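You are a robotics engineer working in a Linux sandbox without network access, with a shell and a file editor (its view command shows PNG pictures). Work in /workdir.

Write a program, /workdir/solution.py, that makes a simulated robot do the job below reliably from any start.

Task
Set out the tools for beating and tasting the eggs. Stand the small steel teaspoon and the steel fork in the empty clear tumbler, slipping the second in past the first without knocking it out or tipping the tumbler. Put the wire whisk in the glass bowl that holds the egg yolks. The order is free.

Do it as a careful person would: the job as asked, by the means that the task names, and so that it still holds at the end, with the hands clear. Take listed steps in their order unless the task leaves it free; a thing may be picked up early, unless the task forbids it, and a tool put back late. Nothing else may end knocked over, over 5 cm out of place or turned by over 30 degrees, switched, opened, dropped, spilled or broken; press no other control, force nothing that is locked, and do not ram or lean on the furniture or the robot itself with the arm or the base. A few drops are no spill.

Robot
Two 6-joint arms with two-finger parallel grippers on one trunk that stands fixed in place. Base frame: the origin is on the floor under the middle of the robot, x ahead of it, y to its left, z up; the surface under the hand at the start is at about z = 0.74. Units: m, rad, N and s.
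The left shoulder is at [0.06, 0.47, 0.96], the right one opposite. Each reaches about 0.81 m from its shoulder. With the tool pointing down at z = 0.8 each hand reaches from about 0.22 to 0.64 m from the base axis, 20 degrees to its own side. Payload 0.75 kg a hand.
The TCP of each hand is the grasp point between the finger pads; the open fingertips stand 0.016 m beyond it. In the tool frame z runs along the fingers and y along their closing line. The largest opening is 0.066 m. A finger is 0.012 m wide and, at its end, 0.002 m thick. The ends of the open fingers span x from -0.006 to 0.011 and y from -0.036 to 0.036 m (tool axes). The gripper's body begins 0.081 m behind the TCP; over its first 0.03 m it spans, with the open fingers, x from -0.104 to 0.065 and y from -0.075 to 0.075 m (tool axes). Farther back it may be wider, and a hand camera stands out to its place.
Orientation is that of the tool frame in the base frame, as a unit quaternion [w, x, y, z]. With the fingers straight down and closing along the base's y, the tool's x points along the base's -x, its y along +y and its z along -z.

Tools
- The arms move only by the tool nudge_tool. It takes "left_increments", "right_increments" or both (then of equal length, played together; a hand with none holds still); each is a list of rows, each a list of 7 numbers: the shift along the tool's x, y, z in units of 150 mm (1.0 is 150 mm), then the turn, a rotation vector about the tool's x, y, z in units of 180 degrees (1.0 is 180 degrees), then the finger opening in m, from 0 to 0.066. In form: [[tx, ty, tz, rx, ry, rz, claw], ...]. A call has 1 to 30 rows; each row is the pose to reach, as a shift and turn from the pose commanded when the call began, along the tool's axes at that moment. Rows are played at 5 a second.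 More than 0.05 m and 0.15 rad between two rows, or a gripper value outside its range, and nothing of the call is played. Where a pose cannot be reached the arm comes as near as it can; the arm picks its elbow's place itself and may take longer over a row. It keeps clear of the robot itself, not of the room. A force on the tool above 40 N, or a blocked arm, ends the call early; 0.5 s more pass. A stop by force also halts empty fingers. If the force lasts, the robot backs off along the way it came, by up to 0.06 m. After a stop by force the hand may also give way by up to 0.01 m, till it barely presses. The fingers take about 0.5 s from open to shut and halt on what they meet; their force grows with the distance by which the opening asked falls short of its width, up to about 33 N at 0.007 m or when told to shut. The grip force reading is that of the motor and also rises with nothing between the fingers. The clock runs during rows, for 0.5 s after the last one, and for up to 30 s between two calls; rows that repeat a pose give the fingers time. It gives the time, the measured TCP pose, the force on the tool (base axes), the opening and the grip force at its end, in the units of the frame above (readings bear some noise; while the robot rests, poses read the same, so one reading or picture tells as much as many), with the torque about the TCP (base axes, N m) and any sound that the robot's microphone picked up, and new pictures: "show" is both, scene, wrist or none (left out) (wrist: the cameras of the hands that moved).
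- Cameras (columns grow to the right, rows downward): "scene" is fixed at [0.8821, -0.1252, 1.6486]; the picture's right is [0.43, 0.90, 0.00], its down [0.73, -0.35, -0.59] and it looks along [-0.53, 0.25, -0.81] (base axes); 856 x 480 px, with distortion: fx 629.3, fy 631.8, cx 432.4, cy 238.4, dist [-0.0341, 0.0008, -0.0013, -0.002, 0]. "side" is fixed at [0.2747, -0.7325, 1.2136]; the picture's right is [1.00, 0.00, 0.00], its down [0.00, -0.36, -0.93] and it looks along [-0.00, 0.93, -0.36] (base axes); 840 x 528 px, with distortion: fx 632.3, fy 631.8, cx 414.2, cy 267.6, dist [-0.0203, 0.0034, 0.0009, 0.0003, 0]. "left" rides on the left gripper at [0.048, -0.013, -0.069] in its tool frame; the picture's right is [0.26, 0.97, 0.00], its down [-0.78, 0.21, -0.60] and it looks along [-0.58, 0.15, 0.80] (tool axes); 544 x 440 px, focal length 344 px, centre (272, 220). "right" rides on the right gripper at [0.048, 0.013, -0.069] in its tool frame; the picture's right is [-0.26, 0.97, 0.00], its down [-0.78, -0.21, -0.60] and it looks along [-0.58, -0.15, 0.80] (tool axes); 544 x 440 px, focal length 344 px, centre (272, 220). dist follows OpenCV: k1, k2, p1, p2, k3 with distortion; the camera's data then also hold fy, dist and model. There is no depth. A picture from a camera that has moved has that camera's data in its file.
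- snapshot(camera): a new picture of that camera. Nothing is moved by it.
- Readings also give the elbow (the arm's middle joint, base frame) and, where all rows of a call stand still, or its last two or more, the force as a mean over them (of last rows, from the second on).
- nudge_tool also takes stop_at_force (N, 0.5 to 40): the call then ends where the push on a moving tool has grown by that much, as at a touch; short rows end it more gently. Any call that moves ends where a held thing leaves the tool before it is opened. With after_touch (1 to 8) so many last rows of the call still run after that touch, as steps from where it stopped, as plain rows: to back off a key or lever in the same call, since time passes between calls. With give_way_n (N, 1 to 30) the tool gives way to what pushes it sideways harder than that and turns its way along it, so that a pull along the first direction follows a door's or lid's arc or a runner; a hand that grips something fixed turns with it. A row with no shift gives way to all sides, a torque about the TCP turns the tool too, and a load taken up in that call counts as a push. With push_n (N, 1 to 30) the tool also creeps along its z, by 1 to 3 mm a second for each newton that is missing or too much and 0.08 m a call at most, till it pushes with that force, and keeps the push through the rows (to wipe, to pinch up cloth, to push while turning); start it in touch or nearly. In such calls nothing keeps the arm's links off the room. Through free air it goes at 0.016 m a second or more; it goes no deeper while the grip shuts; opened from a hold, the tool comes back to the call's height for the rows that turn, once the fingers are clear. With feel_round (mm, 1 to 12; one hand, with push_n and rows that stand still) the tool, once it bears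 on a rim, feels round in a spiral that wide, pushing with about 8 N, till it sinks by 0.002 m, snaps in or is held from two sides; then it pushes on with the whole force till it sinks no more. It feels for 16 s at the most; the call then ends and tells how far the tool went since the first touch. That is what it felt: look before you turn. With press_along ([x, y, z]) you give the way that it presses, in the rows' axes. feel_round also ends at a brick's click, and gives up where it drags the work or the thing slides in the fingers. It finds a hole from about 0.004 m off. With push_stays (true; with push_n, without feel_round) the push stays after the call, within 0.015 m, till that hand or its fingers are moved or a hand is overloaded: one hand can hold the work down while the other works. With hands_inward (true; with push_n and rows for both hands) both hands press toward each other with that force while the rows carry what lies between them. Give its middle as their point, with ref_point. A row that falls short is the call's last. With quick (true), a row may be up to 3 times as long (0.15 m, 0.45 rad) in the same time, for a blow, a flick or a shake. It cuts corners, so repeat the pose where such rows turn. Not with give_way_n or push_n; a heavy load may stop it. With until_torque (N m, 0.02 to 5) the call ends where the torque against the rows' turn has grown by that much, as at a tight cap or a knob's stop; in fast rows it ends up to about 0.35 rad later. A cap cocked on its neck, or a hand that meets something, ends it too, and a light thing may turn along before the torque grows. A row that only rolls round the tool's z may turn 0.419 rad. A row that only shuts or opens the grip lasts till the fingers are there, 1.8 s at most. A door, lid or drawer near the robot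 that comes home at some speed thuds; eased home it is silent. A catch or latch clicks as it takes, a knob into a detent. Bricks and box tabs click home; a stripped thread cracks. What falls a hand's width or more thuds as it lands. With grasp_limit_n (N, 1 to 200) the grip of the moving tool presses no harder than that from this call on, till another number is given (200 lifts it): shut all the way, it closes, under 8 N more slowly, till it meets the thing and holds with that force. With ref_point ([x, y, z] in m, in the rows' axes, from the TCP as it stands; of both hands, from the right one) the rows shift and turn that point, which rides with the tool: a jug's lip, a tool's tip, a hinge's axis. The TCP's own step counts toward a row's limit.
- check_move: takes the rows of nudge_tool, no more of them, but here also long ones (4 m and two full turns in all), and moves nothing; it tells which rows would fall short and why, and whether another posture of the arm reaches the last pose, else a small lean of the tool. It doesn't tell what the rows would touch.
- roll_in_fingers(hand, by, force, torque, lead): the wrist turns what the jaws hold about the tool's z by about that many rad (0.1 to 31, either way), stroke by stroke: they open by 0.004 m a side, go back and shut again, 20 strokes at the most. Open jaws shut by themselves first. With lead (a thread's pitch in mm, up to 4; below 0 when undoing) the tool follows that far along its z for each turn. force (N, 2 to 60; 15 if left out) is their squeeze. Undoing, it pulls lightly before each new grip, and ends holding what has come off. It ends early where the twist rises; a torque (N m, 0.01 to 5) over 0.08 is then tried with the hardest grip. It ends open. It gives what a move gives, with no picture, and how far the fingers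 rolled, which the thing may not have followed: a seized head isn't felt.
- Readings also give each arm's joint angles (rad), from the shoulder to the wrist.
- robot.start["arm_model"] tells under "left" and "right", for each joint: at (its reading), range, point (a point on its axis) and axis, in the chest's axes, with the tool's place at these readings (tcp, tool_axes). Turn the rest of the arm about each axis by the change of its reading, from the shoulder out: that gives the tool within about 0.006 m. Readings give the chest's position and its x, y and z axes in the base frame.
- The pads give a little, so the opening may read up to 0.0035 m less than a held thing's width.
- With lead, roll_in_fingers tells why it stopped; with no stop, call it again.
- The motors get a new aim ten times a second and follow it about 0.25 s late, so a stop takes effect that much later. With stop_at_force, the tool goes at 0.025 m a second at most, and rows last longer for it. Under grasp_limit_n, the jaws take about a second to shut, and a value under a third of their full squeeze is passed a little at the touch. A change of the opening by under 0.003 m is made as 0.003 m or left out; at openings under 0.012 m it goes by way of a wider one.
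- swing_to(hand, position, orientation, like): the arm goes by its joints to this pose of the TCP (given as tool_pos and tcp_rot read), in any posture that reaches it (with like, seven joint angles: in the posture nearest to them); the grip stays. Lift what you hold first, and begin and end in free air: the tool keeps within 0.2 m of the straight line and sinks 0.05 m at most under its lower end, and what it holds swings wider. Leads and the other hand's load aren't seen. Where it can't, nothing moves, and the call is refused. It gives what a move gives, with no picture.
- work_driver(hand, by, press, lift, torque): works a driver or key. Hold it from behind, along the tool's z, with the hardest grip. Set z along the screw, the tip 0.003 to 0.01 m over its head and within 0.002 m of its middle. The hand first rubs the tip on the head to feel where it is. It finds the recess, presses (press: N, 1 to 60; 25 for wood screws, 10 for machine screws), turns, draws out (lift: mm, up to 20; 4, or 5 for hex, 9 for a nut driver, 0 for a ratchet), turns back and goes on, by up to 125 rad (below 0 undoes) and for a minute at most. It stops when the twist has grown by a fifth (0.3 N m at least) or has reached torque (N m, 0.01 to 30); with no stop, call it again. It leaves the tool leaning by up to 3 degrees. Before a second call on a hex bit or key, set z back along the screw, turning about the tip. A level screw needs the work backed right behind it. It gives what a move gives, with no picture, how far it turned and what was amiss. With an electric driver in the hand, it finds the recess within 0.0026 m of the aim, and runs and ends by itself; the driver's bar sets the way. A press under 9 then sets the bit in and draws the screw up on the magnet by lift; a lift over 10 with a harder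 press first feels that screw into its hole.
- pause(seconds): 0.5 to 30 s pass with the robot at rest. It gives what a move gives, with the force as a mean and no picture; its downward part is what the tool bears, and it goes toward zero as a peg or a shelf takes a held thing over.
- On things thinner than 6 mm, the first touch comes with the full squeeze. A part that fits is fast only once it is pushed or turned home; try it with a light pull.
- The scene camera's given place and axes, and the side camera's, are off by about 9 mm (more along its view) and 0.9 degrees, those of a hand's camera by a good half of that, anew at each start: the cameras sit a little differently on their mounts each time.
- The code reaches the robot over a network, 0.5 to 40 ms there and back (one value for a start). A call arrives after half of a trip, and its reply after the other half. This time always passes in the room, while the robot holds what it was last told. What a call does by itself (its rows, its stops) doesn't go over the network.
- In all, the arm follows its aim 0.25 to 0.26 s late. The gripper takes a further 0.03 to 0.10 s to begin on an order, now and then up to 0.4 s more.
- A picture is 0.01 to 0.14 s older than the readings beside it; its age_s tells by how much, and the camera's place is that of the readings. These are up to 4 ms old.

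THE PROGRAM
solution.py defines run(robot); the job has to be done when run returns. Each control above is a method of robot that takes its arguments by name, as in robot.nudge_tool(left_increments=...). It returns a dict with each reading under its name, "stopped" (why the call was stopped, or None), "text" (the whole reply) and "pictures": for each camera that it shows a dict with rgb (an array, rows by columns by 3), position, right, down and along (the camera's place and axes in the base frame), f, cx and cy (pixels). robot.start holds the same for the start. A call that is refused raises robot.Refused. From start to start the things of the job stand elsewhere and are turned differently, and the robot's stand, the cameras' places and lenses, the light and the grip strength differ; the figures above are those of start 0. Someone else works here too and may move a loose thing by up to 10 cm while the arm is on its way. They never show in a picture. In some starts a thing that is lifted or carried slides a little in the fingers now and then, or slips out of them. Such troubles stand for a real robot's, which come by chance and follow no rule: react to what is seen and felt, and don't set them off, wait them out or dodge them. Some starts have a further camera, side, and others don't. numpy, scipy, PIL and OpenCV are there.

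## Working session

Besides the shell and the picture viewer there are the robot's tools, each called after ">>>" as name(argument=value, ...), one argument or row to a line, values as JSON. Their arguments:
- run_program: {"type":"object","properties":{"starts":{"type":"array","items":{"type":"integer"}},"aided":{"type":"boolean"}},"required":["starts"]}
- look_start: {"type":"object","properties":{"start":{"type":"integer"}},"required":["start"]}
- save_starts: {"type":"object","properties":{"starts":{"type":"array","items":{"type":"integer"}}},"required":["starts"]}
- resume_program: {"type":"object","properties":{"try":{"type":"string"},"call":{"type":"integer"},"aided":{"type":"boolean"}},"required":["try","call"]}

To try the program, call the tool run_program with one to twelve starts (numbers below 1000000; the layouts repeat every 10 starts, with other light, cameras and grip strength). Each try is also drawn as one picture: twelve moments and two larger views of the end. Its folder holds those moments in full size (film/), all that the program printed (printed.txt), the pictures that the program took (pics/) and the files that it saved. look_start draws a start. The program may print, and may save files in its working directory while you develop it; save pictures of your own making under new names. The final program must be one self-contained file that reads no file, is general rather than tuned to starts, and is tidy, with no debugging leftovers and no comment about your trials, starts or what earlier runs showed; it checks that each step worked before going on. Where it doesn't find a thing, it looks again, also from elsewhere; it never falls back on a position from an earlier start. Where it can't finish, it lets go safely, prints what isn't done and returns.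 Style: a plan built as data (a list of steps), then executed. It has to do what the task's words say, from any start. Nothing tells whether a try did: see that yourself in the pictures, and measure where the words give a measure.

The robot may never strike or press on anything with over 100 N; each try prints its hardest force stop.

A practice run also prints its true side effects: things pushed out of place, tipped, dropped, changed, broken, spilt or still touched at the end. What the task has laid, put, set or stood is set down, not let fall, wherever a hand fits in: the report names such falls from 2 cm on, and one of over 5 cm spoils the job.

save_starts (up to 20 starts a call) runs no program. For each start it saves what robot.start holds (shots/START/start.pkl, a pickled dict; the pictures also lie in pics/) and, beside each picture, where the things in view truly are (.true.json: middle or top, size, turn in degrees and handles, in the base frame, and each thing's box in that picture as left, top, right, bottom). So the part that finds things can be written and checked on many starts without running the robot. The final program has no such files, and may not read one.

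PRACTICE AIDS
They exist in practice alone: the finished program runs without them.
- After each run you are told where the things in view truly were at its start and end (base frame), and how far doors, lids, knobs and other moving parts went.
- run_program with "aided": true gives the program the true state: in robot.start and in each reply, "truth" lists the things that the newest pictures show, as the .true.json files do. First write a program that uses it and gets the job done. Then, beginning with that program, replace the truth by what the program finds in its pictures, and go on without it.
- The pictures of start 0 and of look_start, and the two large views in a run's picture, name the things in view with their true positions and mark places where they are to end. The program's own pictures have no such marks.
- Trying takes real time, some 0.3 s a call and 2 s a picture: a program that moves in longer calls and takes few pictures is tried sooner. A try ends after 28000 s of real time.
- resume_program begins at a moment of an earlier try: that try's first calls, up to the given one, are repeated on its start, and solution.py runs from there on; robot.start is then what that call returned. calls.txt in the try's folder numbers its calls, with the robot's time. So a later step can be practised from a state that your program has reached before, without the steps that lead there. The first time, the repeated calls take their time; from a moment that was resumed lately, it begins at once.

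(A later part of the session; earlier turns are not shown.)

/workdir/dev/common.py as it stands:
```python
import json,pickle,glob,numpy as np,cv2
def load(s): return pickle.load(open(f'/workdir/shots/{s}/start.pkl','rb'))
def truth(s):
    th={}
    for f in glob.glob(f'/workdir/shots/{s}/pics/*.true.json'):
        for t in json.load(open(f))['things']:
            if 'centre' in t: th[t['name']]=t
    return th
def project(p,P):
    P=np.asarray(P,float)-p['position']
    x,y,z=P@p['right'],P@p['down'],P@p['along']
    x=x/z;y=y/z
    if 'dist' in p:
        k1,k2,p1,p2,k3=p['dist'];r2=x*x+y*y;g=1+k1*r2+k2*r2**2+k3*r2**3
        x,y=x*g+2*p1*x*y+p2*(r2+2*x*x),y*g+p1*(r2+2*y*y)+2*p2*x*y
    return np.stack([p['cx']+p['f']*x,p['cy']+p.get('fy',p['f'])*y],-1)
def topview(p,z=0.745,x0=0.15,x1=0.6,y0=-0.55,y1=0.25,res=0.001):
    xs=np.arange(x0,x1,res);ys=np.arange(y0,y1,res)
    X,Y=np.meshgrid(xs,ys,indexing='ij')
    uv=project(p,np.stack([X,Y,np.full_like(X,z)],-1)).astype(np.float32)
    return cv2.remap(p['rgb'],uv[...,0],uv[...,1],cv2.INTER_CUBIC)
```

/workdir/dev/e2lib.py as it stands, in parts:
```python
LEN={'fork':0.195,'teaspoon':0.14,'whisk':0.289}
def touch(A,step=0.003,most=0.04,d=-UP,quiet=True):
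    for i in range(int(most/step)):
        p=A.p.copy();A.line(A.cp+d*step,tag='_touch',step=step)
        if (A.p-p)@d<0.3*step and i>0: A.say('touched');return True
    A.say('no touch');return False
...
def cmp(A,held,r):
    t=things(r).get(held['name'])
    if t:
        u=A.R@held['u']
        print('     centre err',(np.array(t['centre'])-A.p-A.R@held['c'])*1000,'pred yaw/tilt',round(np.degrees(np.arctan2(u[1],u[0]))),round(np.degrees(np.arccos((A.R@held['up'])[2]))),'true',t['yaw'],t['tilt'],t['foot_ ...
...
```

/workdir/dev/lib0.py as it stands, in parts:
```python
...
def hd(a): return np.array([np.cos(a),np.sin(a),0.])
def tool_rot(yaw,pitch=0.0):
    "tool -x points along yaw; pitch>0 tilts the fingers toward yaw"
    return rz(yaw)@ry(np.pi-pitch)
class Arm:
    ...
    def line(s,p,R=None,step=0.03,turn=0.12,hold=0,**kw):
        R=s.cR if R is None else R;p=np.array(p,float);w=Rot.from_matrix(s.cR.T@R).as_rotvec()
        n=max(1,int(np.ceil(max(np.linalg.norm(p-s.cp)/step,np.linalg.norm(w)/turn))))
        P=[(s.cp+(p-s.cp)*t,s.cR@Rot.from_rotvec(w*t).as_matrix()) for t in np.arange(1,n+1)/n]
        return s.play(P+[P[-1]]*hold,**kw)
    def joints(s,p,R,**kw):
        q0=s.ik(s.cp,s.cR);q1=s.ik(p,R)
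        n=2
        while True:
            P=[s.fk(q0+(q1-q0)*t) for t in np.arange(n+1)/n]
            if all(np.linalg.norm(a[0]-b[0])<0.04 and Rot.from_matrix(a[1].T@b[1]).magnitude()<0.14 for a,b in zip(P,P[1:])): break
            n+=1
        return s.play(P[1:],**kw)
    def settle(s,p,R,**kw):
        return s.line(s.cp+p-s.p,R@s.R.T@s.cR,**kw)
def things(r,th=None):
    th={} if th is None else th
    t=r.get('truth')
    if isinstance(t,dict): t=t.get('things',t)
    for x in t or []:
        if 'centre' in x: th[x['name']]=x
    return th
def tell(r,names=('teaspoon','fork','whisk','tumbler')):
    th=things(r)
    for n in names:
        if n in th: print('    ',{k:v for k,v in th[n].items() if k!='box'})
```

```bash
cd /workdir/dev; cat > ba.py <<'E'
from common import *
import sys
from scipy.spatial.transform import Rotation as Rot
from scipy.optimize import least_squares
from scipy.sparse import lil_matrix
np.set_printoptions(precision=1,suppress=True,linewidth=170)
run=sys.argv[1]
D=pickle.load(open(f'/workdir/runs/{run}/data.pkl','rb'));S=D['shots'];th=D['th']
X0,Y0,res=0.2,-0.6,0.001
xs=np.arange(X0,0.85,res);ys=np.arange(Y0,0.55,res);X,Y=np.meshgrid(xs,ys,indexing='ij');G=np.stack([X,Y,np.full_like(X,0.74)],-1)
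sift=cv2.SIFT_create(contrastThreshold=0.008,edgeThreshold=20)
def feats(p):
    d=G-p['position'];z=d@p['along'];uv=project(p,G).astype(np.float32)
    ok=(z>0.05)&(uv[...,0]>3)&(uv[...,0]<540)&(uv[...,1]>3)&(uv[...,1]<436)&(np.linalg.norm(d,axis=-1)<0.6)
    T=cv2.remap(p['rgb'],uv[...,0],uv[...,1],cv2.INTER_CUBIC);g=cv2.cvtColor(T,cv2.COLOR_RGB2GRAY).astype(np.float32)
    med=np.percentile(g[ok],75);sat=(T.max(-1).astype(float)-T.min(-1))/(T.max(-1)+1.)
    bad=(~ok)|(g<0.5*med)|((sat>0.25)&((X>0.5)|(X<0.26)|(Y>0.4)))
    bad=cv2.dilate(bad.astype(np.uint8),np.ones((15,15)))>0
    for n in('teaspoon','fork','whisk','tumbler','glass bowl'):
        t=th[n];a=np.radians(t['yaw']);dx,dy=X-t['centre'][0],Y-t['centre'][1];m=0.04 if n in('tumbler','glass bowl') else 0.02
        bad|=(abs(dx*np.cos(a)+dy*np.sin(a))<t['size'][0]/2+m)&(abs(-dx*np.sin(a)+dy*np.cos(a))<t['size'][1]/2+m)
    n=np.clip(128+400*(g/(cv2.GaussianBlur(g,(0,0),12)+1)-1),0,255).astype(np.uint8)
    n=cv2.GaussianBlur(n,(0,0),1)
    return n,~bad,uv
F=[feats(s['pic']) for s in S]
def back(p,uv,R,pos):
    d=np.stack([(uv[:,0]-272)/p['f'],(uv[:,1]-220)/p['f'],np.ones(len(uv))],-1)@R.T
    return pos+d*((0.74-pos[2])/d[:,2])[:,None]
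def corners(i):
    n,ok,uv=F[i];m=cv2.erode(ok.astype(np.uint8),np.ones((21,21)))
    c=cv2.goodFeaturesToTrack(cv2.GaussianBlur(n,(0,0),2),120,0.02,15,mask=m,blockSize=11)
    return [] if c is None else c[:,0].astype(int)
def match(r,W):
    M=[]
    for i in range(len(S)):
        cs=corners(i)
        for j in range(len(S)):
            if j<=i: continue
            a=[];b=[]
            for c,rw in cs:
                if not F[j][1][rw,c] or min(c,rw)<W+r+1 or rw>len(xs)-W-r-2 or c>len(ys)-W-r-2: continue
                sc=cv2.matchTemplate(F[j][0][rw-W-r:rw+W+r+1,c-W-r:c+W+r+1],F[i][0][rw-W:rw+W+1,c-W:c+W+1],cv2.TM_CCOEFF_NORMED)
                _,v,_,(x,y)=cv2.minMaxLoc(sc)
                if v>0.72 and F[j][1][rw+y-r,c+x-r]: a.append((c,rw));b.append((c+x-r,rw+y-r))
            if len(a)<10: continue
            a=np.array(a);b=np.array(b);H,m=cv2.findHomography(a.astype(float),b.astype(float),cv2.RANSAC,1.5)
            if H is None or m.sum()<10 or m.mean()<0.5: continue
            m=m[:,0]>0;a=a[m][:25];b=b[m][:25]
            M.append((i,j,F[i][2][a[:,1],a[:,0]],F[j][2][b[:,1],b[:,0]]))
    return M
Rs=[np.stack([s['pic'][k] for k in('right','down','along')],1) for s in S]
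def pose(x,i): return Rot.from_rotvec(x[6*i:6*i+3]).as_matrix()@Rs[i],S[i]['pic']['position']+x[6*i+3:6*i+6]
def cam(x,i):
    R,p=pose(x,i);return dict(S[i]['pic'],position=p,right=R[:,0],down=R[:,1],along=R[:,2])
a=np.linspace(0,6.283,90);ring=np.stack([np.cos(a),np.sin(a),0*a],1)
c=np.array(th['tumbler']['centre']);tum=np.vstack([c+ring*0.0395+[0,0,0.046],c+ring*0.035-[0,0,0.046]])
c=np.array(th['glass bowl']['centre']);bow=np.vstack([c+ring*0.103+[0,0,0.042],c+ring*0.04-[0,0,0.042]])
A=[]
for i,s in enumerate(S):
    for t in s['truth']:
        if 'box' in t and t['name'] in('tumbler','glass bowl'):
            b=np.array(t['box'],float);k=np.array([b[0]>2,b[1]>2,b[2]<541,b[3]<437])
            if k.all(): A.append((i,tum if t['name']=='tumbler' else bow,b,k))
x=np.zeros(6*len(S))
for it,(r,W) in enumerate(((45,18),(10,14))):
    M=match(r,W)
    def f(x,sp=False):
        P=[pose(x,i) for i in range(len(S))];o=[];ix=[]
        for i,j,u,v in M: o.append(((back(S[i]['pic'],u,*P[i])-back(S[j]['pic'],v,*P[j]))[:,:2]*1000).ravel());ix.append((i,j))
        for i,pts,b,k in A:
            q=project(cam(x,i),pts);o.append((np.r_[q.min(0),q.max(0)]-b)*0.7);ix.append((i,))
        for i in range(len(S)): o.append(np.r_[x[6*i:6*i+3]*5,x[6*i+3:6*i+6]*40]);ix.append((i,))
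        if sp:
            J=lil_matrix((sum(map(len,o)),len(x)));n=0
            for v,ii in zip(o,ix):
                for i in ii: J[n:n+len(v),6*i:6*i+6]=1
                n+=len(v)
            return J
        return np.concatenate(o)
    so=least_squares(f,x,jac_sparsity=f(x,True),loss='soft_l1',x_scale='jac',max_nfev=40,tr_options=dict(atol=1e-10,btol=1e-10));x=so.x
    print(len(M),len(A),'median res',np.median(abs(so.fun)))
    F=[feats(cam(x,i)) for i in range(len(S))]
for i,s in enumerate(S):
    R,p=pose(x,i);dR=R@Rs[i].T;tcp=p+dR@(s['p']-s['pic']['position']);n=sum(i in m[:2] for m in M)
    s['true']=(dR,p,n)
    print(f"{s['hand'][0]} {s['tag']:18s} n={n:2d} rot base",np.degrees(x[6*i:6*i+3]),'tool',np.degrees(s['R'].T@x[6*i:6*i+3]),'tcp base',(tcp-s['p'])*1000,'tool',s['R'].T@(tcp-s['p'])*1000,'q',s['q'][4:])
pickle.dump(D,open(f'/workdir/runs/{run}/data_ba.pkl','wb'))
E
(timeout 550 python3 ba.py 004_start0 > /tmp/b0.txt 2>&1 &  timeout 550 python3 ba.py 004_start6 > /tmp/b6.txt 2>&1; wait); cat /tmp/b0.txt /tmp/b6.txt
```

```text
77 0 median res 0.1915821112782254
14 0 median res 0.13631421129209342
r survey             n= 0 rot base [-0.  0.  0.] tool [ 0.  0. -0.] tcp base [ 0.  0. -0.] tool [-0.  0.  0.] q [0.2 1.9 0.9]
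r yaw-130            n= 1 rot base [ 2.4  1.5 -1. ] tool [0.7 2.8 0.9] tcp base [ -2.6   4.5 -16.4] tool [ 6.8 -0.6 15.8] q [-0.1  1.4  2.2]
r yaw-65             n= 0 rot base [-0.  0.  0.] tool [ 0.  0. -0.] tcp base [0. 0. 0.] tool [-0.  0. -0.] q [-0.1  1.3  1.1]
r yaw0               n= 0 rot base [ 0. -0.  0.] tool [ 0. -0. -0.] tcp base [-0.  0.  0.] tool [ 0.  0. -0.] q [ 0.   1.2 -0.1]
r yaw65              n= 4 rot base [-1.3  0.7 -0.3] tool [-1.3  0.7  0.5] tcp base [ -7.3  22.4 -41.2] tool [-18.6  -5.9  43.3] q [ 0.1  1.3 -1.3]
r yaw130             n= 0 rot base [-0.  0. -0.] tool [-0. -0.  0.] tcp base [0. 0. 0.] tool [ 0. -0. -0.] q [ 0.1  1.5 -2.4]
r lower              n= 1 rot base [ 2.4  1.3 -1.6] tool [ 2.7 -0.9  1.3] tcp base [ -0.8   3.3 -13.8] tool [ 1.  -3.1 13.8] q [ 0.1  1.3 -2.5]
r higher             n= 0 rot base [ 0.  0. -0.] tool [ 0. -0.  0.] tcp base [-0.  0. -0.] tool [-0. -0.  0.] q [ 0.1  1.4 -2.4]
r ins-35_0.17_1.0    n= 3 rot base [-4.1 -0.3 -1.4] tool [-3.5 -1.4 -2.1] tcp base [ 10.8   0.4 -56.2] tool [-36.3   2.5  44.2] q [-1.   1.  -1.6]
r ins-35_0.08_0.98   n= 0 rot base [ 0. -0. -0.] tool [0. 0. 0.] tcp base [-0.  0.  0.] tool [ 0. -0. -0.] q [-0.9  0.9 -1.8]
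r ins-35_-0.05_0.96  n= 0 rot base [ 0.  0. -0.] tool [ 0. -0.  0.] tcp base [0. 0. 0.] tool [ 0. -0.  0.] q [-0.7  0.9 -2.2]
r ins-35_-0.05_0.9   n= 0 rot base [-0.  0.  0.] tool [ 0. -0. -0.] tcp base [ 0. -0. -0.] tool [-0.  0.  0.] q [-0.8  0.8 -2. ]
r ins35_0.17_1.0     n= 0 rot base [ 0.  0. -0.] tool [0. 0. 0.] tcp base [-0. -0.  0.] tool [-0. -0. -0.] q [1.  1.  1.6]
r ins35_0.08_0.98    n= 0 rot base [ 0. -0. -0.] tool [-0.  0.  0.] tcp base [ 0.  0. -0.] tool [-0.  0.  0.] q [0.9 0.9 1.8]
r ins35_-0.05_0.96   n= 6 rot base [-3.   1.4  0.3] tool [ 1.3 -2.9  1. ] tcp base [ -6.7 -16.6 -43.3] tool [-43.6  -7.6  15.3] q [0.7 0.9 2.1]
r ins35_-0.05_0.9    n= 1 rot base [-1.3  1.   0.1] tool [ 0.8 -1.3  0.8] tcp base [ -7.4 -24.4 -38.8] tool [-45.   -9.2   6.3] q [0.8 0.8 2. ]
l yaw-130            n= 1 rot base [0.7 0.6 1.6] tool [ 0.6 -0.6 -1.7] tcp base [-0.8  0.1 -0.7] tool [-0.7 -0.1  0.8] q [ 0.1  1.6 -2.2]
l yaw-65             n= 1 rot base [0.  1.9 1.4] tool [ 1.7 -0.8 -1.6] tcp base [-0.9 -2.1 -5.6] tool [-1.8  0.1  5.7] q [ 0.1  1.4 -1. ]
l yaw0               n= 0 rot base [ 0. -0. -0.] tool [-0.  0.  0.] tcp base [-0.  0. -0.] tool [ 0. -0.  0.] q [-0.   1.4  0.1]
l yaw65              n= 0 rot base [0. 0. 0.] tool [0. 0. 0.] tcp base [-0.  0.  0.] tool [ 0.  0. -0.] q [-0.1  1.5  1.3]
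l yaw130             n= 3 rot base [-4.9  0.7  2.5] tool [-0.2  5.  -2.5] tcp base [ -1.6  -1.4 -36.6] tool [ 5.4  1.5 36.3] q [-0.1  1.6  2.4]
l lower              n= 4 rot base [-3.9  0.8  3. ] tool [-0.4  4.  -3.1] tcp base [ -1.   -6.4 -28.1] tool [ 9.   0.3 27.4] q [-0.1  1.4  2.4]
l higher             n= 3 rot base [-4.3  0.8  2.7] tool [-0.5  4.4 -2.6] tcp base [ -0.4  -4.1 -35.7] tool [ 8.7 -0.9 34.9] q [-0.1  1.6  2.4]
l ins-35_0.17_1.0    n= 0 rot base [-0.  0.  0.] tool [ 0.  0. -0.] tcp base [0. 0. 0.] tool [ 0. -0. -0.] q [1.  1.  1.4]
l ins-35_0.08_0.98   n= 0 rot base [-0.  0.  0.] tool [ 0.  0. -0.] tcp base [ 0.  0. -0.] tool [-0. -0. -0.] q [1.1 0.8 1.5]
l ins-35_-0.05_0.96  n= 0 rot base [-0.  0. -0.] tool [-0.  0. -0.] tcp base [ 0.  0. -0.] tool [-0. -0.  0.] q [1.  0.7 1.7]
l ins-35_-0.05_0.9   n= 0 rot base [0. 0. 0.] tool [0. 0. 0.] tcp base [-0. -0.  0.] tool [ 0.  0. -0.] q [1.2 0.6 1.5]
l ins35_0.17_1.0     n= 0 rot base [ 0. -0. -0.] tool [0. 0. 0.] tcp base [ 0.  0. -0.] tool [-0. -0.  0.] q [-1.   1.  -1.4]
l ins35_0.08_0.98    n= 0 rot base [ 0.  0. -0.] tool [-0. -0. -0.] tcp base [-0. -0. -0.] tool [-0.  0.  0.] q [-1.1  0.8 -1.5]
l ins35_-0.05_0.96   n= 0 rot base [0. 0. 0.] tool [0. 0. 0.] tcp base [ 0. -0.  0.] tool [0. 0. 0.] q [-1.   0.7 -1.7]
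l ins35_-0.05_0.9    n= 0 rot base [0. 0. 0.] tool [0. 0. 0.] tcp base [0. 0. 0.] tool [ 0. -0.  0.] q [-1.2  0.6 -1.5]
32 0 median res 0.22841639598007726
50 0 median res 0.13054751287772115
r survey             n= 2 rot base [-0.8 -0.9 -2.6] tool [ 0.  -0.9  2.7] tcp base [ 1.6 -3.1 -9.8] tool [-4.4 -3.2  8.9] q [0.2 1.9 0.9]
r yaw-130            n= 2 rot base [-0.5 -0.8 -2. ] tool [-0.4 -0.7  2. ] tcp base [-0.9  0.1 -5.9] tool [ 1.1 -0.6  5.8] q [-0.1  1.4  2.1]
r yaw-65             n= 0 rot base [0. 0. 0.] tool [0. 0. 0.] tcp base [ 0. -0. -0.] tool [-0. -0.  0.] q [-0.1  1.3  1. ]
r yaw0               n= 1 rot base [-3.2 -1.7  0.4] tool [ 3.1  2.  -0.7] tcp base [  7.    2.  -24.1] tool [-3.4 -5.2 24.4] q [ 0.   1.2 -0.2]
r yaw65              n= 5 rot base [-3.3 -1.6  0.3] tool [-0.7  3.7 -0.3] tcp base [ -0.5   4.3 -25.7] tool [-1.2 -2.  25.9] q [ 0.1  1.3 -1.4]
r yaw130             n= 4 rot base [-3.2 -0.6  0.3] tool [-3.3  0.1 -0. ] tcp base [ -2.4  -2.1 -28.3] tool [-0.1  1.7 28.4] q [ 0.1  1.5 -2.5]
r lower              n= 4 rot base [-2.8 -1.1  0.8] tool [-3.1  0.6 -0.6] tcp base [ -5.   -4.8 -21.7] tool [-3.8  3.9 22.1] q [ 0.1  1.3 -2.5]
r higher             n= 4 rot base [-3.5 -0.1  0.8] tool [-3.6 -0.6 -0.4] tcp base [ -0.8  -1.5 -28.4] tool [ 2.4  0.8 28.3] q [ 0.1  1.5 -2.5]
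r ins-35_0.17_1.0    n= 9 rot base [ 1.5 -1.2 -1.8] tool [-0.8  1.6  1.8] tcp base [  55.3   26.3 -141.1] tool [-66.7  -4.3 138.5] q [-1.   1.  -1.6]
r ins-35_0.08_0.98   n= 8 rot base [ 1.1 -1.4 -1.7] tool [-1.1  1.7  1.4] tcp base [  21.8   10.1 -139.1] tool [-91.2  -1.1 107.8] q [-0.9  0.9 -1.7]
r ins-35_-0.05_0.96  n= 0 rot base [ 0. -0.  0.] tool [0. 0. 0.] tcp base [-0. -0.  0.] tool [-0. -0. -0.] q [-0.8  0.8 -2.1]
r ins-35_-0.05_0.9   n= 0 rot base [0. 0. 0.] tool [0. 0. 0.] tcp base [ 0. -0. -0.] tool [-0.  0.  0.] q [-0.9  0.7 -1.9]
r ins35_0.17_1.0     n= 6 rot base [-2.8  0.7 -1.6] tool [-0.6 -2.7  1.8] tcp base [ -32.6   60.2 -145.7] tool [-69.1 -24.1 143.4] q [1.  1.  1.6]
r ins35_0.08_0.98    n= 7 rot base [-1.5  0.2 -2.2] tool [-1.4 -1.5  1.7] tcp base [ -26.9   23.1 -144.5] tool [-93.9 -23.8 112.9] q [0.9 0.9 1.7]
r ins35_-0.05_0.96   n= 0 rot base [0. 0. 0.] tool [0. 0. 0.] tcp base [-0. -0. -0.] tool [-0. -0.  0.] q [0.7 0.8 2.1]
r ins35_-0.05_0.9    n= 4 rot base [-2.6  1.  -1.7] tool [-0.5 -2.4  2.1] tcp base [ -16.4  -32.3 -109.6] tool [-103.4  -20.3   47.1] q [0.8 0.7 1.9]
l yaw-130            n= 4 rot base [-0.6  3.3  5.5] tool [-1.2 -3.3 -5.4] tcp base [  4.8 -29.6 -39.4] tool [ 9.2 29.4 38.7] q [ 0.1  1.6 -2.2]
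l yaw-65             n= 2 rot base [0.8 0.3 3.4] tool [ 0.3  0.5 -3.4] tcp base [ 1.5 -0.  -5.4] tool [1.1 1.5 5.2] q [ 0.1  1.4 -1.1]
l yaw0               n= 0 rot base [ 0. -0. -0.] tool [-0.  0.  0.] tcp base [-0. -0. -0.] tool [-0. -0.  0.] q [-0.   1.4  0.1]
l yaw65              n= 0 rot base [-0.  0. -0.] tool [-0.  0.  0.] tcp base [-0.  0. -0.] tool [0. 0. 0.] q [-0.1  1.5  1.3]
l yaw130             n= 4 rot base [-0.6  0.1  2.6] tool [-0.2  0.7 -2.6] tcp base [  -4.8   16.6 -124.8] tool [ -3.2   8.3 125.7] q [-0.1  1.6  2.4]
l lower              n= 2 rot base [-0.1  0.   2.5] tool [-0.2  0.1 -2.4] tcp base [ -6.7  17.  -98.2] tool [-6.4 10.6 99.1] q [-0.1  1.4  2.4]
l higher             n= 4 rot base [-0.6  0.   2.5] tool [-0.2  0.7 -2.5] tcp base [  -5.5   16.3 -115.3] tool [ -0.4   5.7 116.4] q [-0.1  1.6  2.4]
l ins-35_0.17_1.0    n= 8 rot base [-0.1  3.8  0.2] tool [-2.3 -0.  -3. ] tcp base [ -15.6 -105.9 -144.1] tool [-42.7  16.8 173.5] q [1.  1.1 1.4]
l ins-35_0.08_0.98   n= 6 rot base [-0.4  3.8  0.3] tool [-2.3  0.2 -3.1] tcp base [ -16.6  -69.5 -137.2] tool [-61.4  19.6 140.6] q [1.1 0.9 1.4]
l ins-35_-0.05_0.96  n= 0 rot base [0. 0. 0.] tool [0. 0. 0.] tcp base [0. 0. 0.] tool [ 0. -0. -0.] q [1.  0.7 1.7]
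l ins-35_-0.05_0.9   n= 0 rot base [0. 0. 0.] tool [0. 0. 0.] tcp base [-0. -0. -0.] tool [-0.  0.  0.] q [1.2 0.6 1.4]
l ins35_0.17_1.0     n= 7 rot base [-4.1  1.4  0.7] tool [-2.3 -0.2 -3.8] tcp base [  66.4  -51.8 -143.2] tool [-59.1  31.  152.1] q [-1.   1.1 -1.3]
l ins35_0.08_0.98    n= 7 rot base [-4.6  0.7  0.3] tool [-2.7  0.7 -3.8] tcp base [  28.5  -43.3 -138.1] tool [-80.5  32.7 119.3] q [-1.1  0.8 -1.5]
l ins35_-0.05_0.96   n= 0 rot base [0. 0. 0.] tool [0. 0. 0.] tcp base [ 0. -0.  0.] tool [ 0.  0. -0.] q [-1.   0.7 -1.7]
l ins35_-0.05_0.9    n= 0 rot base [0. 0. 0.] tool [0. 0. 0.] tcp base [-0.  0. -0.] tool [-0. -0.  0.] q [-1.2  0.6 -1.4]
```

```bash
cd /workdir/dev; cat > a2.py <<'E'
from common import *
ims=[]
for s,hand,tags in ((0,'right',['ins35_0.17_1.0','ins35_0.08_0.98','ins35_-0.05_0.96']),(1,'left',['ins35_0.17_1.0','ins-35_0.08_0.98','ins-35_-0.05_0.9']),(6,'right',['survey','ins-35_0.17_1.0','yaw0'])):
    D=pickle.load(open(f'/workdir/runs/004_start{s}/data.pkl','rb'))
    ims.append(np.hstack([[x for x in D['shots'] if x['hand']==hand and x['tag']==t][0]['pic']['rgb'] for t in tags]))
cv2.imwrite('/workdir/pics/v.png',cv2.resize(np.vstack(ims)[...,::-1],None,fx=0.9,fy=0.9,interpolation=cv2.INTER_AREA))
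print(D['shots'][0]['truth'][0])
E
python3 a2.py
```

```text
{'name': 'teaspoon', 'centre': [0.357, -0.058, 0.747], 'size': [0.14, 0.029, 0.014], 'yaw': -160.0, 'tilt': 0, 'foot_top_z': [0.74, 0.754], 'handles': [[0.375, -0.051, 0.747]]}
```

View /workdir/pics/v.png

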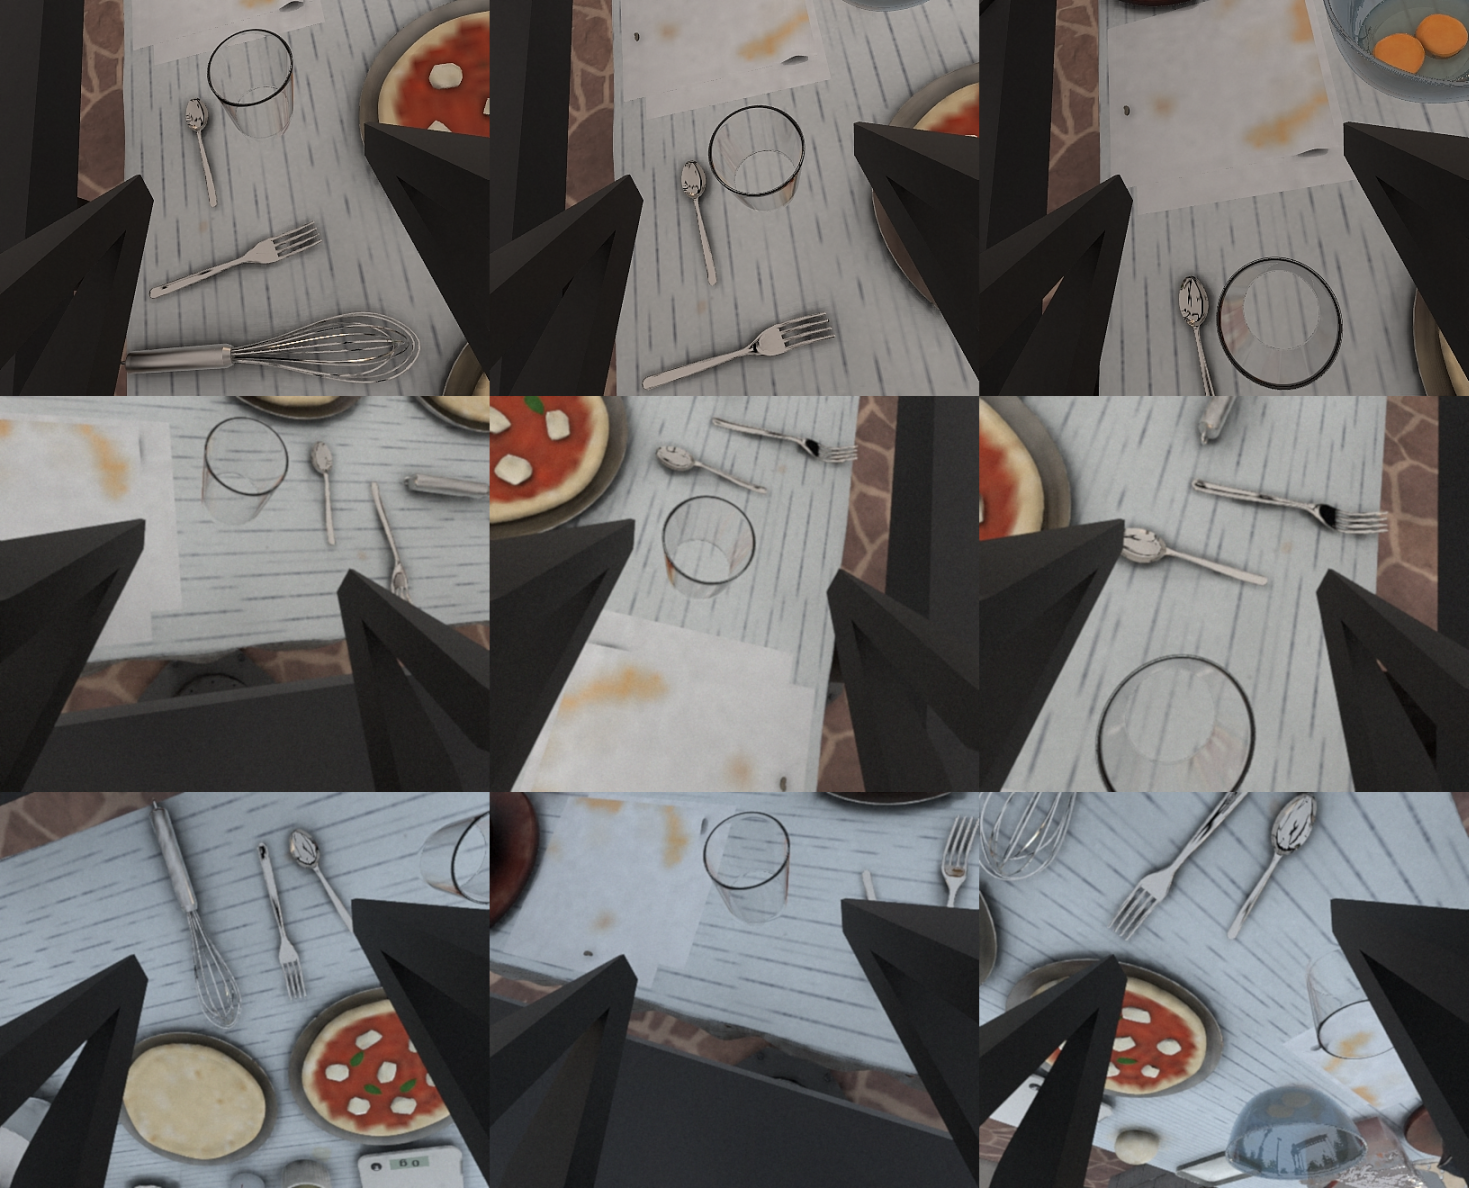

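```bash
cd /workdir/dev; cat > vis0.py <<'E'
import numpy as np, cv2
from scipy.optimize import least_squares
from scipy.spatial.transform import Rotation as Rot
UP=np.array([0,0,1.0])
class View:
    def __init__(s,p):
        s.rgb=p['rgb'];s.pos=np.array(p['position'],float)
        s.R=Rot.from_matrix(np.stack([p['right'],p['down'],p['along']],1)).as_matrix()
        s.f=np.array([p['f'],p.get('fy',p['f'])]);s.c=np.array([p['cx'],p['cy']])-0.5;s.dist=np.array(p.get('dist',[0]*5),float)
        s.log=np.log(s.rgb.astype(np.float32)+8);s.grey=s.log.mean(2)
    def project(s,P):
        q=(np.asarray(P,float)-s.pos)@s.R;z=np.maximum(q[...,2],0.01);x=np.clip(q[...,0]/z,-1.6,1.6);y=np.clip(q[...,1]/z,-1.6,1.6)
        k1,k2,p1,p2,k3=s.dist;r2=x*x+y*y;g=1+r2*(k1+r2*(k2+r2*k3))
        return np.stack([x*g+2*p1*x*y+p2*(r2+2*x*x),y*g+p1*(r2+2*y*y)+2*p2*x*y],-1)*s.f+s.c
    def sample(s,im,uv):
        uv=uv.astype(np.float32).reshape(-1,uv.shape[-2],2)
        return cv2.remap(im,uv[...,0],uv[...,1],cv2.INTER_LINEAR,borderMode=cv2.BORDER_REPLICATE)
def grid(lo,hi,z,res):
    X,Y=np.meshgrid(np.arange(lo[0],hi[0],res),np.arange(lo[1],hi[1],res),indexing='ij')
    return np.stack([X,Y,np.full_like(X,z)],-1)
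def shift(im,d):
    return cv2.warpAffine(im,np.array([[1,0,-d[1]],[0,1,-d[0]]],float),im.shape[::-1],flags=cv2.INTER_LINEAR,borderMode=cv2.BORDER_REPLICATE)
RIM=0.0385
def find_rim(v,near,reach,z=0.832):
    px=np.linalg.norm(v.pos-[*near[:2],z])/v.f[0];res=max(0.001,px*0.8)
    G=grid(np.array(near[:2])-reach-0.05,np.array(near[:2])+reach+0.05,z,res)
    I=v.sample(cv2.GaussianBlur(v.grey,(0,0),max(0.5,0.5*res/px)),v.project(G))
    radii=RIM*np.linspace(0.9,1.1,7)/res;acc=np.zeros((len(radii),*I.shape),np.float32);N=20
    for a in np.arange(N)*np.pi/N:
        n=np.array([np.cos(a),np.sin(a)]);d=max(2.5,0.0035/res)
        r=np.clip(np.minimum(shift(I,n*d),shift(I,-n*d))-I,0,0.15)/0.15
        r=np.maximum(r,np.maximum(shift(r,n),shift(r,-n)))
        for k,R in enumerate(radii): acc[k]+=shift(r,n*R)+shift(r,-n*R)
    k,i,j=np.unravel_index(acc.argmax(),acc.shape);score=acc.max()/2/N
    c=v.pos+(G[i,j]-v.pos)*RIM/(radii[k]*res)
    a=np.linspace(0,2*np.pi,72,endpoint=False);ring=np.stack([np.cos(a),np.sin(a),0*a],1)*RIM
    g=cv2.GaussianBlur(v.grey,(0,0),0.8);x=np.r_[c,0,0]
    P=lambda x:v.project(x[:3]+Rot.from_rotvec([x[3],x[4],0]).apply(ring))
    for w in(max(3,0.004/px),2.5):
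        q=P(x);t=np.roll(q,-1,0)-np.roll(q,1,0);n=t[:,::-1]*[1,-1]/np.linalg.norm(t,axis=1)[:,None]
        o=np.arange(-w,w+0.01,0.25);d=max(2.5,0.003/px)
        S=lambda e:v.sample(g,q[:,None]+(o+e)[None,:,None]*n[:,None])
        r=(S(d)+S(-d))/2-S(0);m=np.minimum(S(d),S(-d))-S(0);b=r.argmax(1);ok=m[np.arange(72),b]>0.04
        if ok.sum()<20: return None,0,None
        T=q+o[b][:,None]*n
        so=least_squares(lambda x:np.r_[((P(x)-T)*n).sum(1)[ok],x[3:]*8],x,loss='cauchy',f_scale=0.5,x_scale=[.001]*3+[.02]*2);x=so.x
    return x[:3],score,(np.degrees(x[3:]),(abs(so.fun[:-2])<0.8).sum()/72)
E
cat > a3.py <<'E'
from common import *
from vis0 import *
np.set_printoptions(precision=1,suppress=True,linewidth=170)
for s in(0,1,6,8):
    D=pickle.load(open(f'/workdir/runs/004_start{s}/data.pkl','rb'));C=np.array(D['th']['tumbler']['centre'])+[0,0,0.046]
    for x in D['shots']:
        if not x['tag'].startswith('ins'): continue
        v=View(x['pic']);c,sc,e=find_rim(v,C,0.05)
        if c is None or e[1]<0.6: continue
        f=x['R'][:,2].copy();f[2]=0;f/=np.linalg.norm(f);B=np.stack([f,np.cross(UP,f),UP],1)
        print(s,x['hand'][0],f"{x['tag']:17s} sc={sc:.2f} in={e[1]:.2f} err fwd/left/up",(c-C)@B*1000,'range ratio %.3f'%(np.linalg.norm(c-v.pos)/np.linalg.norm(C-v.pos)),'tilt',np.r_[e[0],0]@B)
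E
python3 a3.py
```

```text
0 r ins-35_0.17_1.0   sc=1.00 in=0.97 err fwd/left/up [-1.2  0.  10.2] range ratio 0.972 tilt [ 0.1 -2.4  0. ]
0 r ins-35_0.08_0.98  sc=1.00 in=0.99 err fwd/left/up [-1.7 -0.6  5.7] range ratio 0.977 tilt [ 0.  -3.7  0. ]
0 r ins-35_-0.05_0.96 sc=1.00 in=1.00 err fwd/left/up [-4.7 -0.7  2.2] range ratio 0.993 tilt [-0.2 -1.3  0. ]
0 r ins-35_-0.05_0.9  sc=0.74 in=0.69 err fwd/left/up [-4.9  0.2  2.3] range ratio 0.992 tilt [ 0.7 -1.   0. ]
0 r ins35_0.17_1.0    sc=1.00 in=0.89 err fwd/left/up [-9.6  7.3 -8.9] range ratio 1.005 tilt [ 1.1 -0.1  0. ]
0 r ins35_0.08_0.98   sc=1.00 in=0.93 err fwd/left/up [-8.2  4.8 -8.2] range ratio 1.018 tilt [ 1.5 -2.1  0. ]
0 r ins35_-0.05_0.96  sc=1.00 in=1.00 err fwd/left/up [-8.7  1.4 -2.7] range ratio 1.018 tilt [-1.4  1.9  0. ]
0 r ins35_-0.05_0.9   sc=0.76 in=0.69 err fwd/left/up [-6.1  2.6 -2.5] range ratio 1.023 tilt [-1.2  2.3  0. ]
0 l ins-35_0.17_1.0   sc=1.00 in=0.94 err fwd/left/up [ -0.7 -10.8  -8.5] range ratio 1.023 tilt [1.9 0.1 0. ]
0 l ins-35_0.08_0.98  sc=1.00 in=0.94 err fwd/left/up [ 2.  -6.1 -7.4] range ratio 1.031 tilt [ 1.8 -1.4  0. ]
0 l ins-35_-0.05_0.96 sc=1.00 in=1.00 err fwd/left/up [ 3.7  0.5 -4.3] range ratio 1.018 tilt [2.5 2.1 0. ]
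0 l ins-35_-0.05_0.9  sc=0.82 in=0.81 err fwd/left/up [ 4.6 -2.5 -4.6] range ratio 1.025 tilt [2.3 1.6 0. ]
0 l ins35_0.17_1.0    sc=0.82 in=0.78 err fwd/left/up [  7.5 -13.7   5.6] range ratio 1.004 tilt [ 1.3 -2.7  0. ]
0 l ins35_0.08_0.98   sc=1.00 in=0.97 err fwd/left/up [ 8.1 -8.8  1.3] range ratio 1.012 tilt [ 1.1 -4.5  0. ]
0 l ins35_-0.05_0.96  sc=1.00 in=1.00 err fwd/left/up [ 6.5 -1.7 -0.6] range ratio 1.000 tilt [ 2.4 -2.2  0. ]
0 l ins35_-0.05_0.9   sc=0.83 in=0.82 err fwd/left/up [ 5.3 -4.6 -0.6] range ratio 1.001 tilt [ 2.7 -1.   0. ]
1 r ins-35_0.17_1.0   sc=0.85 in=0.82 err fwd/left/up [10.2 -2.7  6.2] range ratio 1.005 tilt [ 0.7 -2.5  0. ]
1 r ins-35_0.08_0.98  sc=0.99 in=0.99 err fwd/left/up [12.6 -4.8 -2. ] range ratio 1.027 tilt [ 0.9 -3.8  0. ]
1 r ins-35_-0.05_0.96 sc=1.00 in=1.00 err fwd/left/up [ 9.9  0.3 -4.6] range ratio 1.017 tilt [-0.6 -2.5  0. ]
1 r ins-35_-0.05_0.9  sc=0.90 in=0.89 err fwd/left/up [ 7.5  0.1 -6.7] range ratio 1.034 tilt [-0.5 -2.4  0. ]
1 r ins35_0.17_1.0    sc=0.99 in=0.92 err fwd/left/up [ 2.6 11.6 -5.1] range ratio 1.021 tilt [ 3.  -1.3  0. ]
1 r ins35_0.08_0.98   sc=1.00 in=1.00 err fwd/left/up [ 5.1 10.8 -7.6] range ratio 1.038 tilt [ 3.1 -2.2  0. ]
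1 r ins35_-0.05_0.96  sc=1.00 in=1.00 err fwd/left/up [ 3.2  8.9 -7.3] range ratio 1.035 tilt [0.6 2.4 0. ]
1 r ins35_-0.05_0.9   sc=0.85 in=0.85 err fwd/left/up [ 2.7  7.7 -9.1] range ratio 1.059 tilt [2.5 2.7 0. ]
1 l ins-35_0.17_1.0   sc=1.00 in=0.85 err fwd/left/up [-7.4  1.5 -9.8] range ratio 1.011 tilt [ 0.8 -2.   0. ]
1 l ins-35_0.08_0.98  sc=1.00 in=0.96 err fwd/left/up [ -2.8  -1.7 -12.1] range ratio 1.039 tilt [ 0.2 -2.1  0. ]
1 l ins-35_-0.05_0.96 sc=1.00 in=1.00 err fwd/left/up [ -1.7   0.2 -10.3] range ratio 1.049 tilt [3.1 1.4 0. ]
1 l ins-35_-0.05_0.9  sc=0.77 in=0.72 err fwd/left/up [ -4.2  -1.1 -12.8] range ratio 1.083 tilt [0.6 1.1 0. ]
1 l ins35_0.17_1.0    sc=0.95 in=0.96 err fwd/left/up [-0.7 -6.3 -0.3] range ratio 1.001 tilt [ 1.  -2.7  0. ]
1 l ins35_0.08_0.98   sc=0.99 in=0.97 err fwd/left/up [ 0.7 -3.6 -5.6] range ratio 1.022 tilt [ 0.2 -3.6  0. ]
1 l ins35_-0.05_0.96  sc=1.00 in=1.00 err fwd/left/up [ 0.3 -0.7 -7.4] range ratio 1.034 tilt [ 0.4 -1.4  0. ]
1 l ins35_-0.05_0.9   sc=0.80 in=0.75 err fwd/left/up [-3.1 -1.3 -8.7] range ratio 1.056 tilt [ 1.6 -0.6  0. ]
6 r ins-35_0.17_1.0   sc=1.00 in=0.99 err fwd/left/up [ -5.7 -13.1  -7.8] range ratio 1.007 tilt [-1.4 -0.   0. ]
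6 r ins-35_0.08_0.98  sc=1.00 in=1.00 err fwd/left/up [ -4.5 -11.6  -6.8] range ratio 1.016 tilt [-1.  -1.8  0. ]
6 r ins-35_-0.05_0.96 sc=1.00 in=1.00 err fwd/left/up [-2.9 -7.9 -3.6] range ratio 1.017 tilt [-1.4  1.9  0. ]
6 r ins-35_-0.05_0.9  sc=0.77 in=0.74 err fwd/left/up [-2.1 -8.5 -4. ] range ratio 1.024 tilt [-1.   3.5  0. ]
6 r ins35_0.17_1.0    sc=0.83 in=0.72 err fwd/left/up [ 0.8 -5.7 12.1] range ratio 0.970 tilt [-0.2 -3.4  0. ]
6 r ins35_0.08_0.98   sc=1.00 in=0.99 err fwd/left/up [ 0.5 -4.7  6.9] range ratio 0.976 tilt [-0.6 -4.3  0. ]
6 r ins35_-0.05_0.96  sc=1.00 in=1.00 err fwd/left/up [-1.  -4.2  1.3] range ratio 0.994 tilt [ 2.6 -1.6  0. ]
6 r ins35_-0.05_0.9   sc=0.75 in=0.72 err fwd/left/up [-3.  -4.   0.8] range ratio 0.997 tilt [ 1.3 -1.1  0. ]
6 l ins-35_0.17_1.0   sc=0.95 in=0.83 err fwd/left/up [-4.   5.3 -3.8] range ratio 1.002 tilt [ 3.2 -1.4  0. ]
6 l ins-35_0.08_0.98  sc=1.00 in=0.99 err fwd/left/up [-2.8  7.9 -6.6] range ratio 1.019 tilt [ 3.5 -3.3  0. ]
6 l ins-35_-0.05_0.96 sc=1.00 in=1.00 err fwd/left/up [-3.8 13.  -7. ] range ratio 1.033 tilt [1.6 2.  0. ]
6 l ins-35_-0.05_0.9  sc=0.74 in=0.72 err fwd/left/up [-4.3  9.9 -7. ] range ratio 1.044 tilt [1.9 0.2 0. ]
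6 l ins35_0.17_1.0    sc=0.99 in=0.99 err fwd/left/up [-3.3  6.6 -6.7] range ratio 1.010 tilt [ 4.  -1.9  0. ]
6 l ins35_0.08_0.98   sc=1.00 in=1.00 err fwd/left/up [-3.6  9.5 -7.8] range ratio 1.021 tilt [ 3.5 -3.4  0. ]
6 l ins35_-0.05_0.96  sc=1.00 in=1.00 err fwd/left/up [-3.7 13.4 -6.8] range ratio 1.032 tilt [2.9 0.1 0. ]
6 l ins35_-0.05_0.9   sc=0.77 in=0.72 err fwd/left/up [-3.5 10.3 -7.2] range ratio 1.046 tilt [3.2 2.8 0. ]
8 r ins-35_0.17_1.0   sc=0.98 in=1.00 err fwd/left/up [-14.7 -27.5 -29.6] range ratio 1.049 tilt [2.8 2.3 0. ]
8 r ins-35_0.08_0.98  sc=1.00 in=0.97 err fwd/left/up [-11.8 -17.6 -24. ] range ratio 1.067 tilt [3.5 0.1 0. ]
8 r ins-35_-0.05_0.96 sc=1.00 in=1.00 err fwd/left/up [ -8.1  -5.6 -14. ] range ratio 1.069 tilt [3.3 1.2 0. ]
8 r ins-35_-0.05_0.9  sc=0.79 in=0.76 err fwd/left/up [ -4.8 -11.7 -14.4] range ratio 1.091 tilt [3.8 3.1 0. ]
8 r ins35_0.17_1.0    sc=0.71 in=0.65 err fwd/left/up [  0.9 -21.2  17.7] range ratio 0.957 tilt [ 3.9 -4.7  0. ]
8 r ins35_0.08_0.98   sc=1.00 in=0.97 err fwd/left/up [  1.4 -11.8   7.2] range ratio 0.976 tilt [ 4.9 -8.3  0. ]
8 r ins35_-0.05_0.96  sc=1.00 in=1.00 err fwd/left/up [-2.8 -0.7 -2.3] range ratio 1.012 tilt [ 6.  -1.8  0. ]
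8 r ins35_-0.05_0.9   sc=0.76 in=0.71 err fwd/left/up [-6.1 -6.7 -2.8] range ratio 1.021 tilt [ 5.1 -3.1  0. ]
8 l ins-35_0.17_1.0   sc=1.00 in=0.92 err fwd/left/up [ 0.5 10.3  1.5] range ratio 0.997 tilt [ 2.2 -3.7  0. ]
8 l ins-35_0.08_0.98  sc=1.00 in=0.94 err fwd/left/up [ 1.8  6.8 -3.6] range ratio 1.015 tilt [ 1.2 -5.9  0. ]
8 l ins-35_-0.05_0.96 sc=1.00 in=1.00 err fwd/left/up [ 2.5  1.1 -7.3] range ratio 1.032 tilt [2.5 1.6 0. ]
8 l ins-35_-0.05_0.9  sc=0.81 in=0.78 err fwd/left/up [-0.7  1.4 -8.1] range ratio 1.049 tilt [ 1.5 -0.4  0. ]
8 l ins35_0.17_1.0    sc=1.00 in=0.99 err fwd/left/up [-12.3  -9.2 -16.2] range ratio 1.021 tilt [-0.9 -0.8  0. ]
8 l ins35_0.08_0.98   sc=1.00 in=0.94 err fwd/left/up [ -9.6  -8.6 -13.7] range ratio 1.037 tilt [-1.6 -1.9  0. ]
8 l ins35_-0.05_0.96  sc=1.00 in=1.00 err fwd/left/up [ -6.7  -6.6 -10.4] range ratio 1.055 tilt [-0.2 -1.3  0. ]
8 l ins35_-0.05_0.9   sc=0.74 in=0.69 err fwd/left/up [ -7.   -5.3 -11.2] range ratio 1.079 tilt [0.6 0.4 0. ]
```

```bash
cd /workdir; cat > dev/e4.py <<'E'
def pick2(A,t,name,back,al,zt):
    yaw=np.radians(t['yaw']);u=hd(yaw);c=np.array(t['centre'])
    g=c+u*(LEN[name]/2-back);g[2]=zt
    R=tool_rot(yaw,al)
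    A.joints(g+UP*0.2,R,tag='_hover',grip=0.066)
    A.line(g+UP*0.12,R,tag='_hover')
    A.settle(g+UP*0.10,R,tag='_settle',hold=1,show='wrist')
    A.settle(g+UP*0.04,R,tag='_low',grip=0.055,show='wrist')
    A.settle(g,R,tag='low',step=0.01)
    r=A.line(A.cp,tag='shut',grip=0.0,hold=3,show='both');t=things(r)[name];tell(r,[name])
    u=hd(np.radians(t['yaw']));c=np.array(t['centre'])
    held={'c':A.R.T@(c-A.p),'u':A.R.T@u,'up':A.R.T@UP,'name':name,'z':A.p[2]}
    held['tip']=A.R.T@(c+u*0.10+UP*0.003-A.p)
    r=A.line(A.cp+UP*0.10,tag='lift',step=0.02,show='wrist');tell(r,[name])
    return held
def run(robot):
    log=[];A=Arm(robot,'right',log);L=Arm(robot,'left',log)
    th=things(robot.start)
    L.line([0.3,0.38,1.05],tag='_away')
    held=pick2(A,th['whisk'],'whisk',0.2,0.0,0.762)
    g=np.array([0.29,-0.20,held['z']]);R=tool_rot(np.radians(-80))
    A.joints(g+UP*0.1,R,tag='_move')
    A.line(g+UP*0.03,tag='_low');A.settle(g+UP*0.012,R,tag='low');touch(A,0.003,0.024)
    r=A.line(A.cp,tag='open',grip=0.055,hold=3,show='both');tell(r,['whisk'])
    r=A.line(A.cp+UP*0.15,tag='_up',show='both');tell(r,['whisk']);t=things(r)['whisk']
    A.joints(np.array([0.3,-0.45,1.05]),tool_rot(0),tag='_park')
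    al=np.radians(30)
    held=pick2(L,t,'whisk',0.24,al,0.762)
    B=np.array(th['glass bowl']['centre']);B[2]=0.74
    az=np.radians(-15);R=tool_rot(az,al-np.radians(33));f=hd(az);at=lambda tip:tip-R@held['tip']
    L.line([L.cp[0],L.cp[1],1.02],tag='_up')
    r=L.joints(at(B+UP*0.2-f*0.05),R,tag='over',show='both');cmp(L,held,r)
    L.line(at(B+UP*0.13+f*0.02),R,tag='_over')
    r=L.settle(at(B+UP*0.11+f*0.02),R,tag='mouth',show='both');cmp(L,held,r)
    r=L.settle(at(B+UP*0.07+f*0.02),R,tag='in',step=0.01,show='both');cmp(L,held,r)
    for i in range(10):
        r=L.line(L.cp-UP*0.004,tag='down',step=0.004,show='scene');cmp(L,held,r)
    r=L.line(L.cp,tag='open',grip=0.05,hold=3,show='both');tell(r,['whisk','egg yolk'])
    r=L.line(L.cp+UP*0.1,tag='back',show='both');tell(r,['whisk','egg yolk'])
    robot.pause(seconds=3)
    r=L.line(L.cp+UP*0.05-f*0.1,tag='back',show='both');tell(r,['whisk','egg yolk'])
    robot.snapshot(camera='side')
E
cat dev/lib0.py dev/e2lib.py dev/e4.py > solution.py
```

```text
(no output)
```

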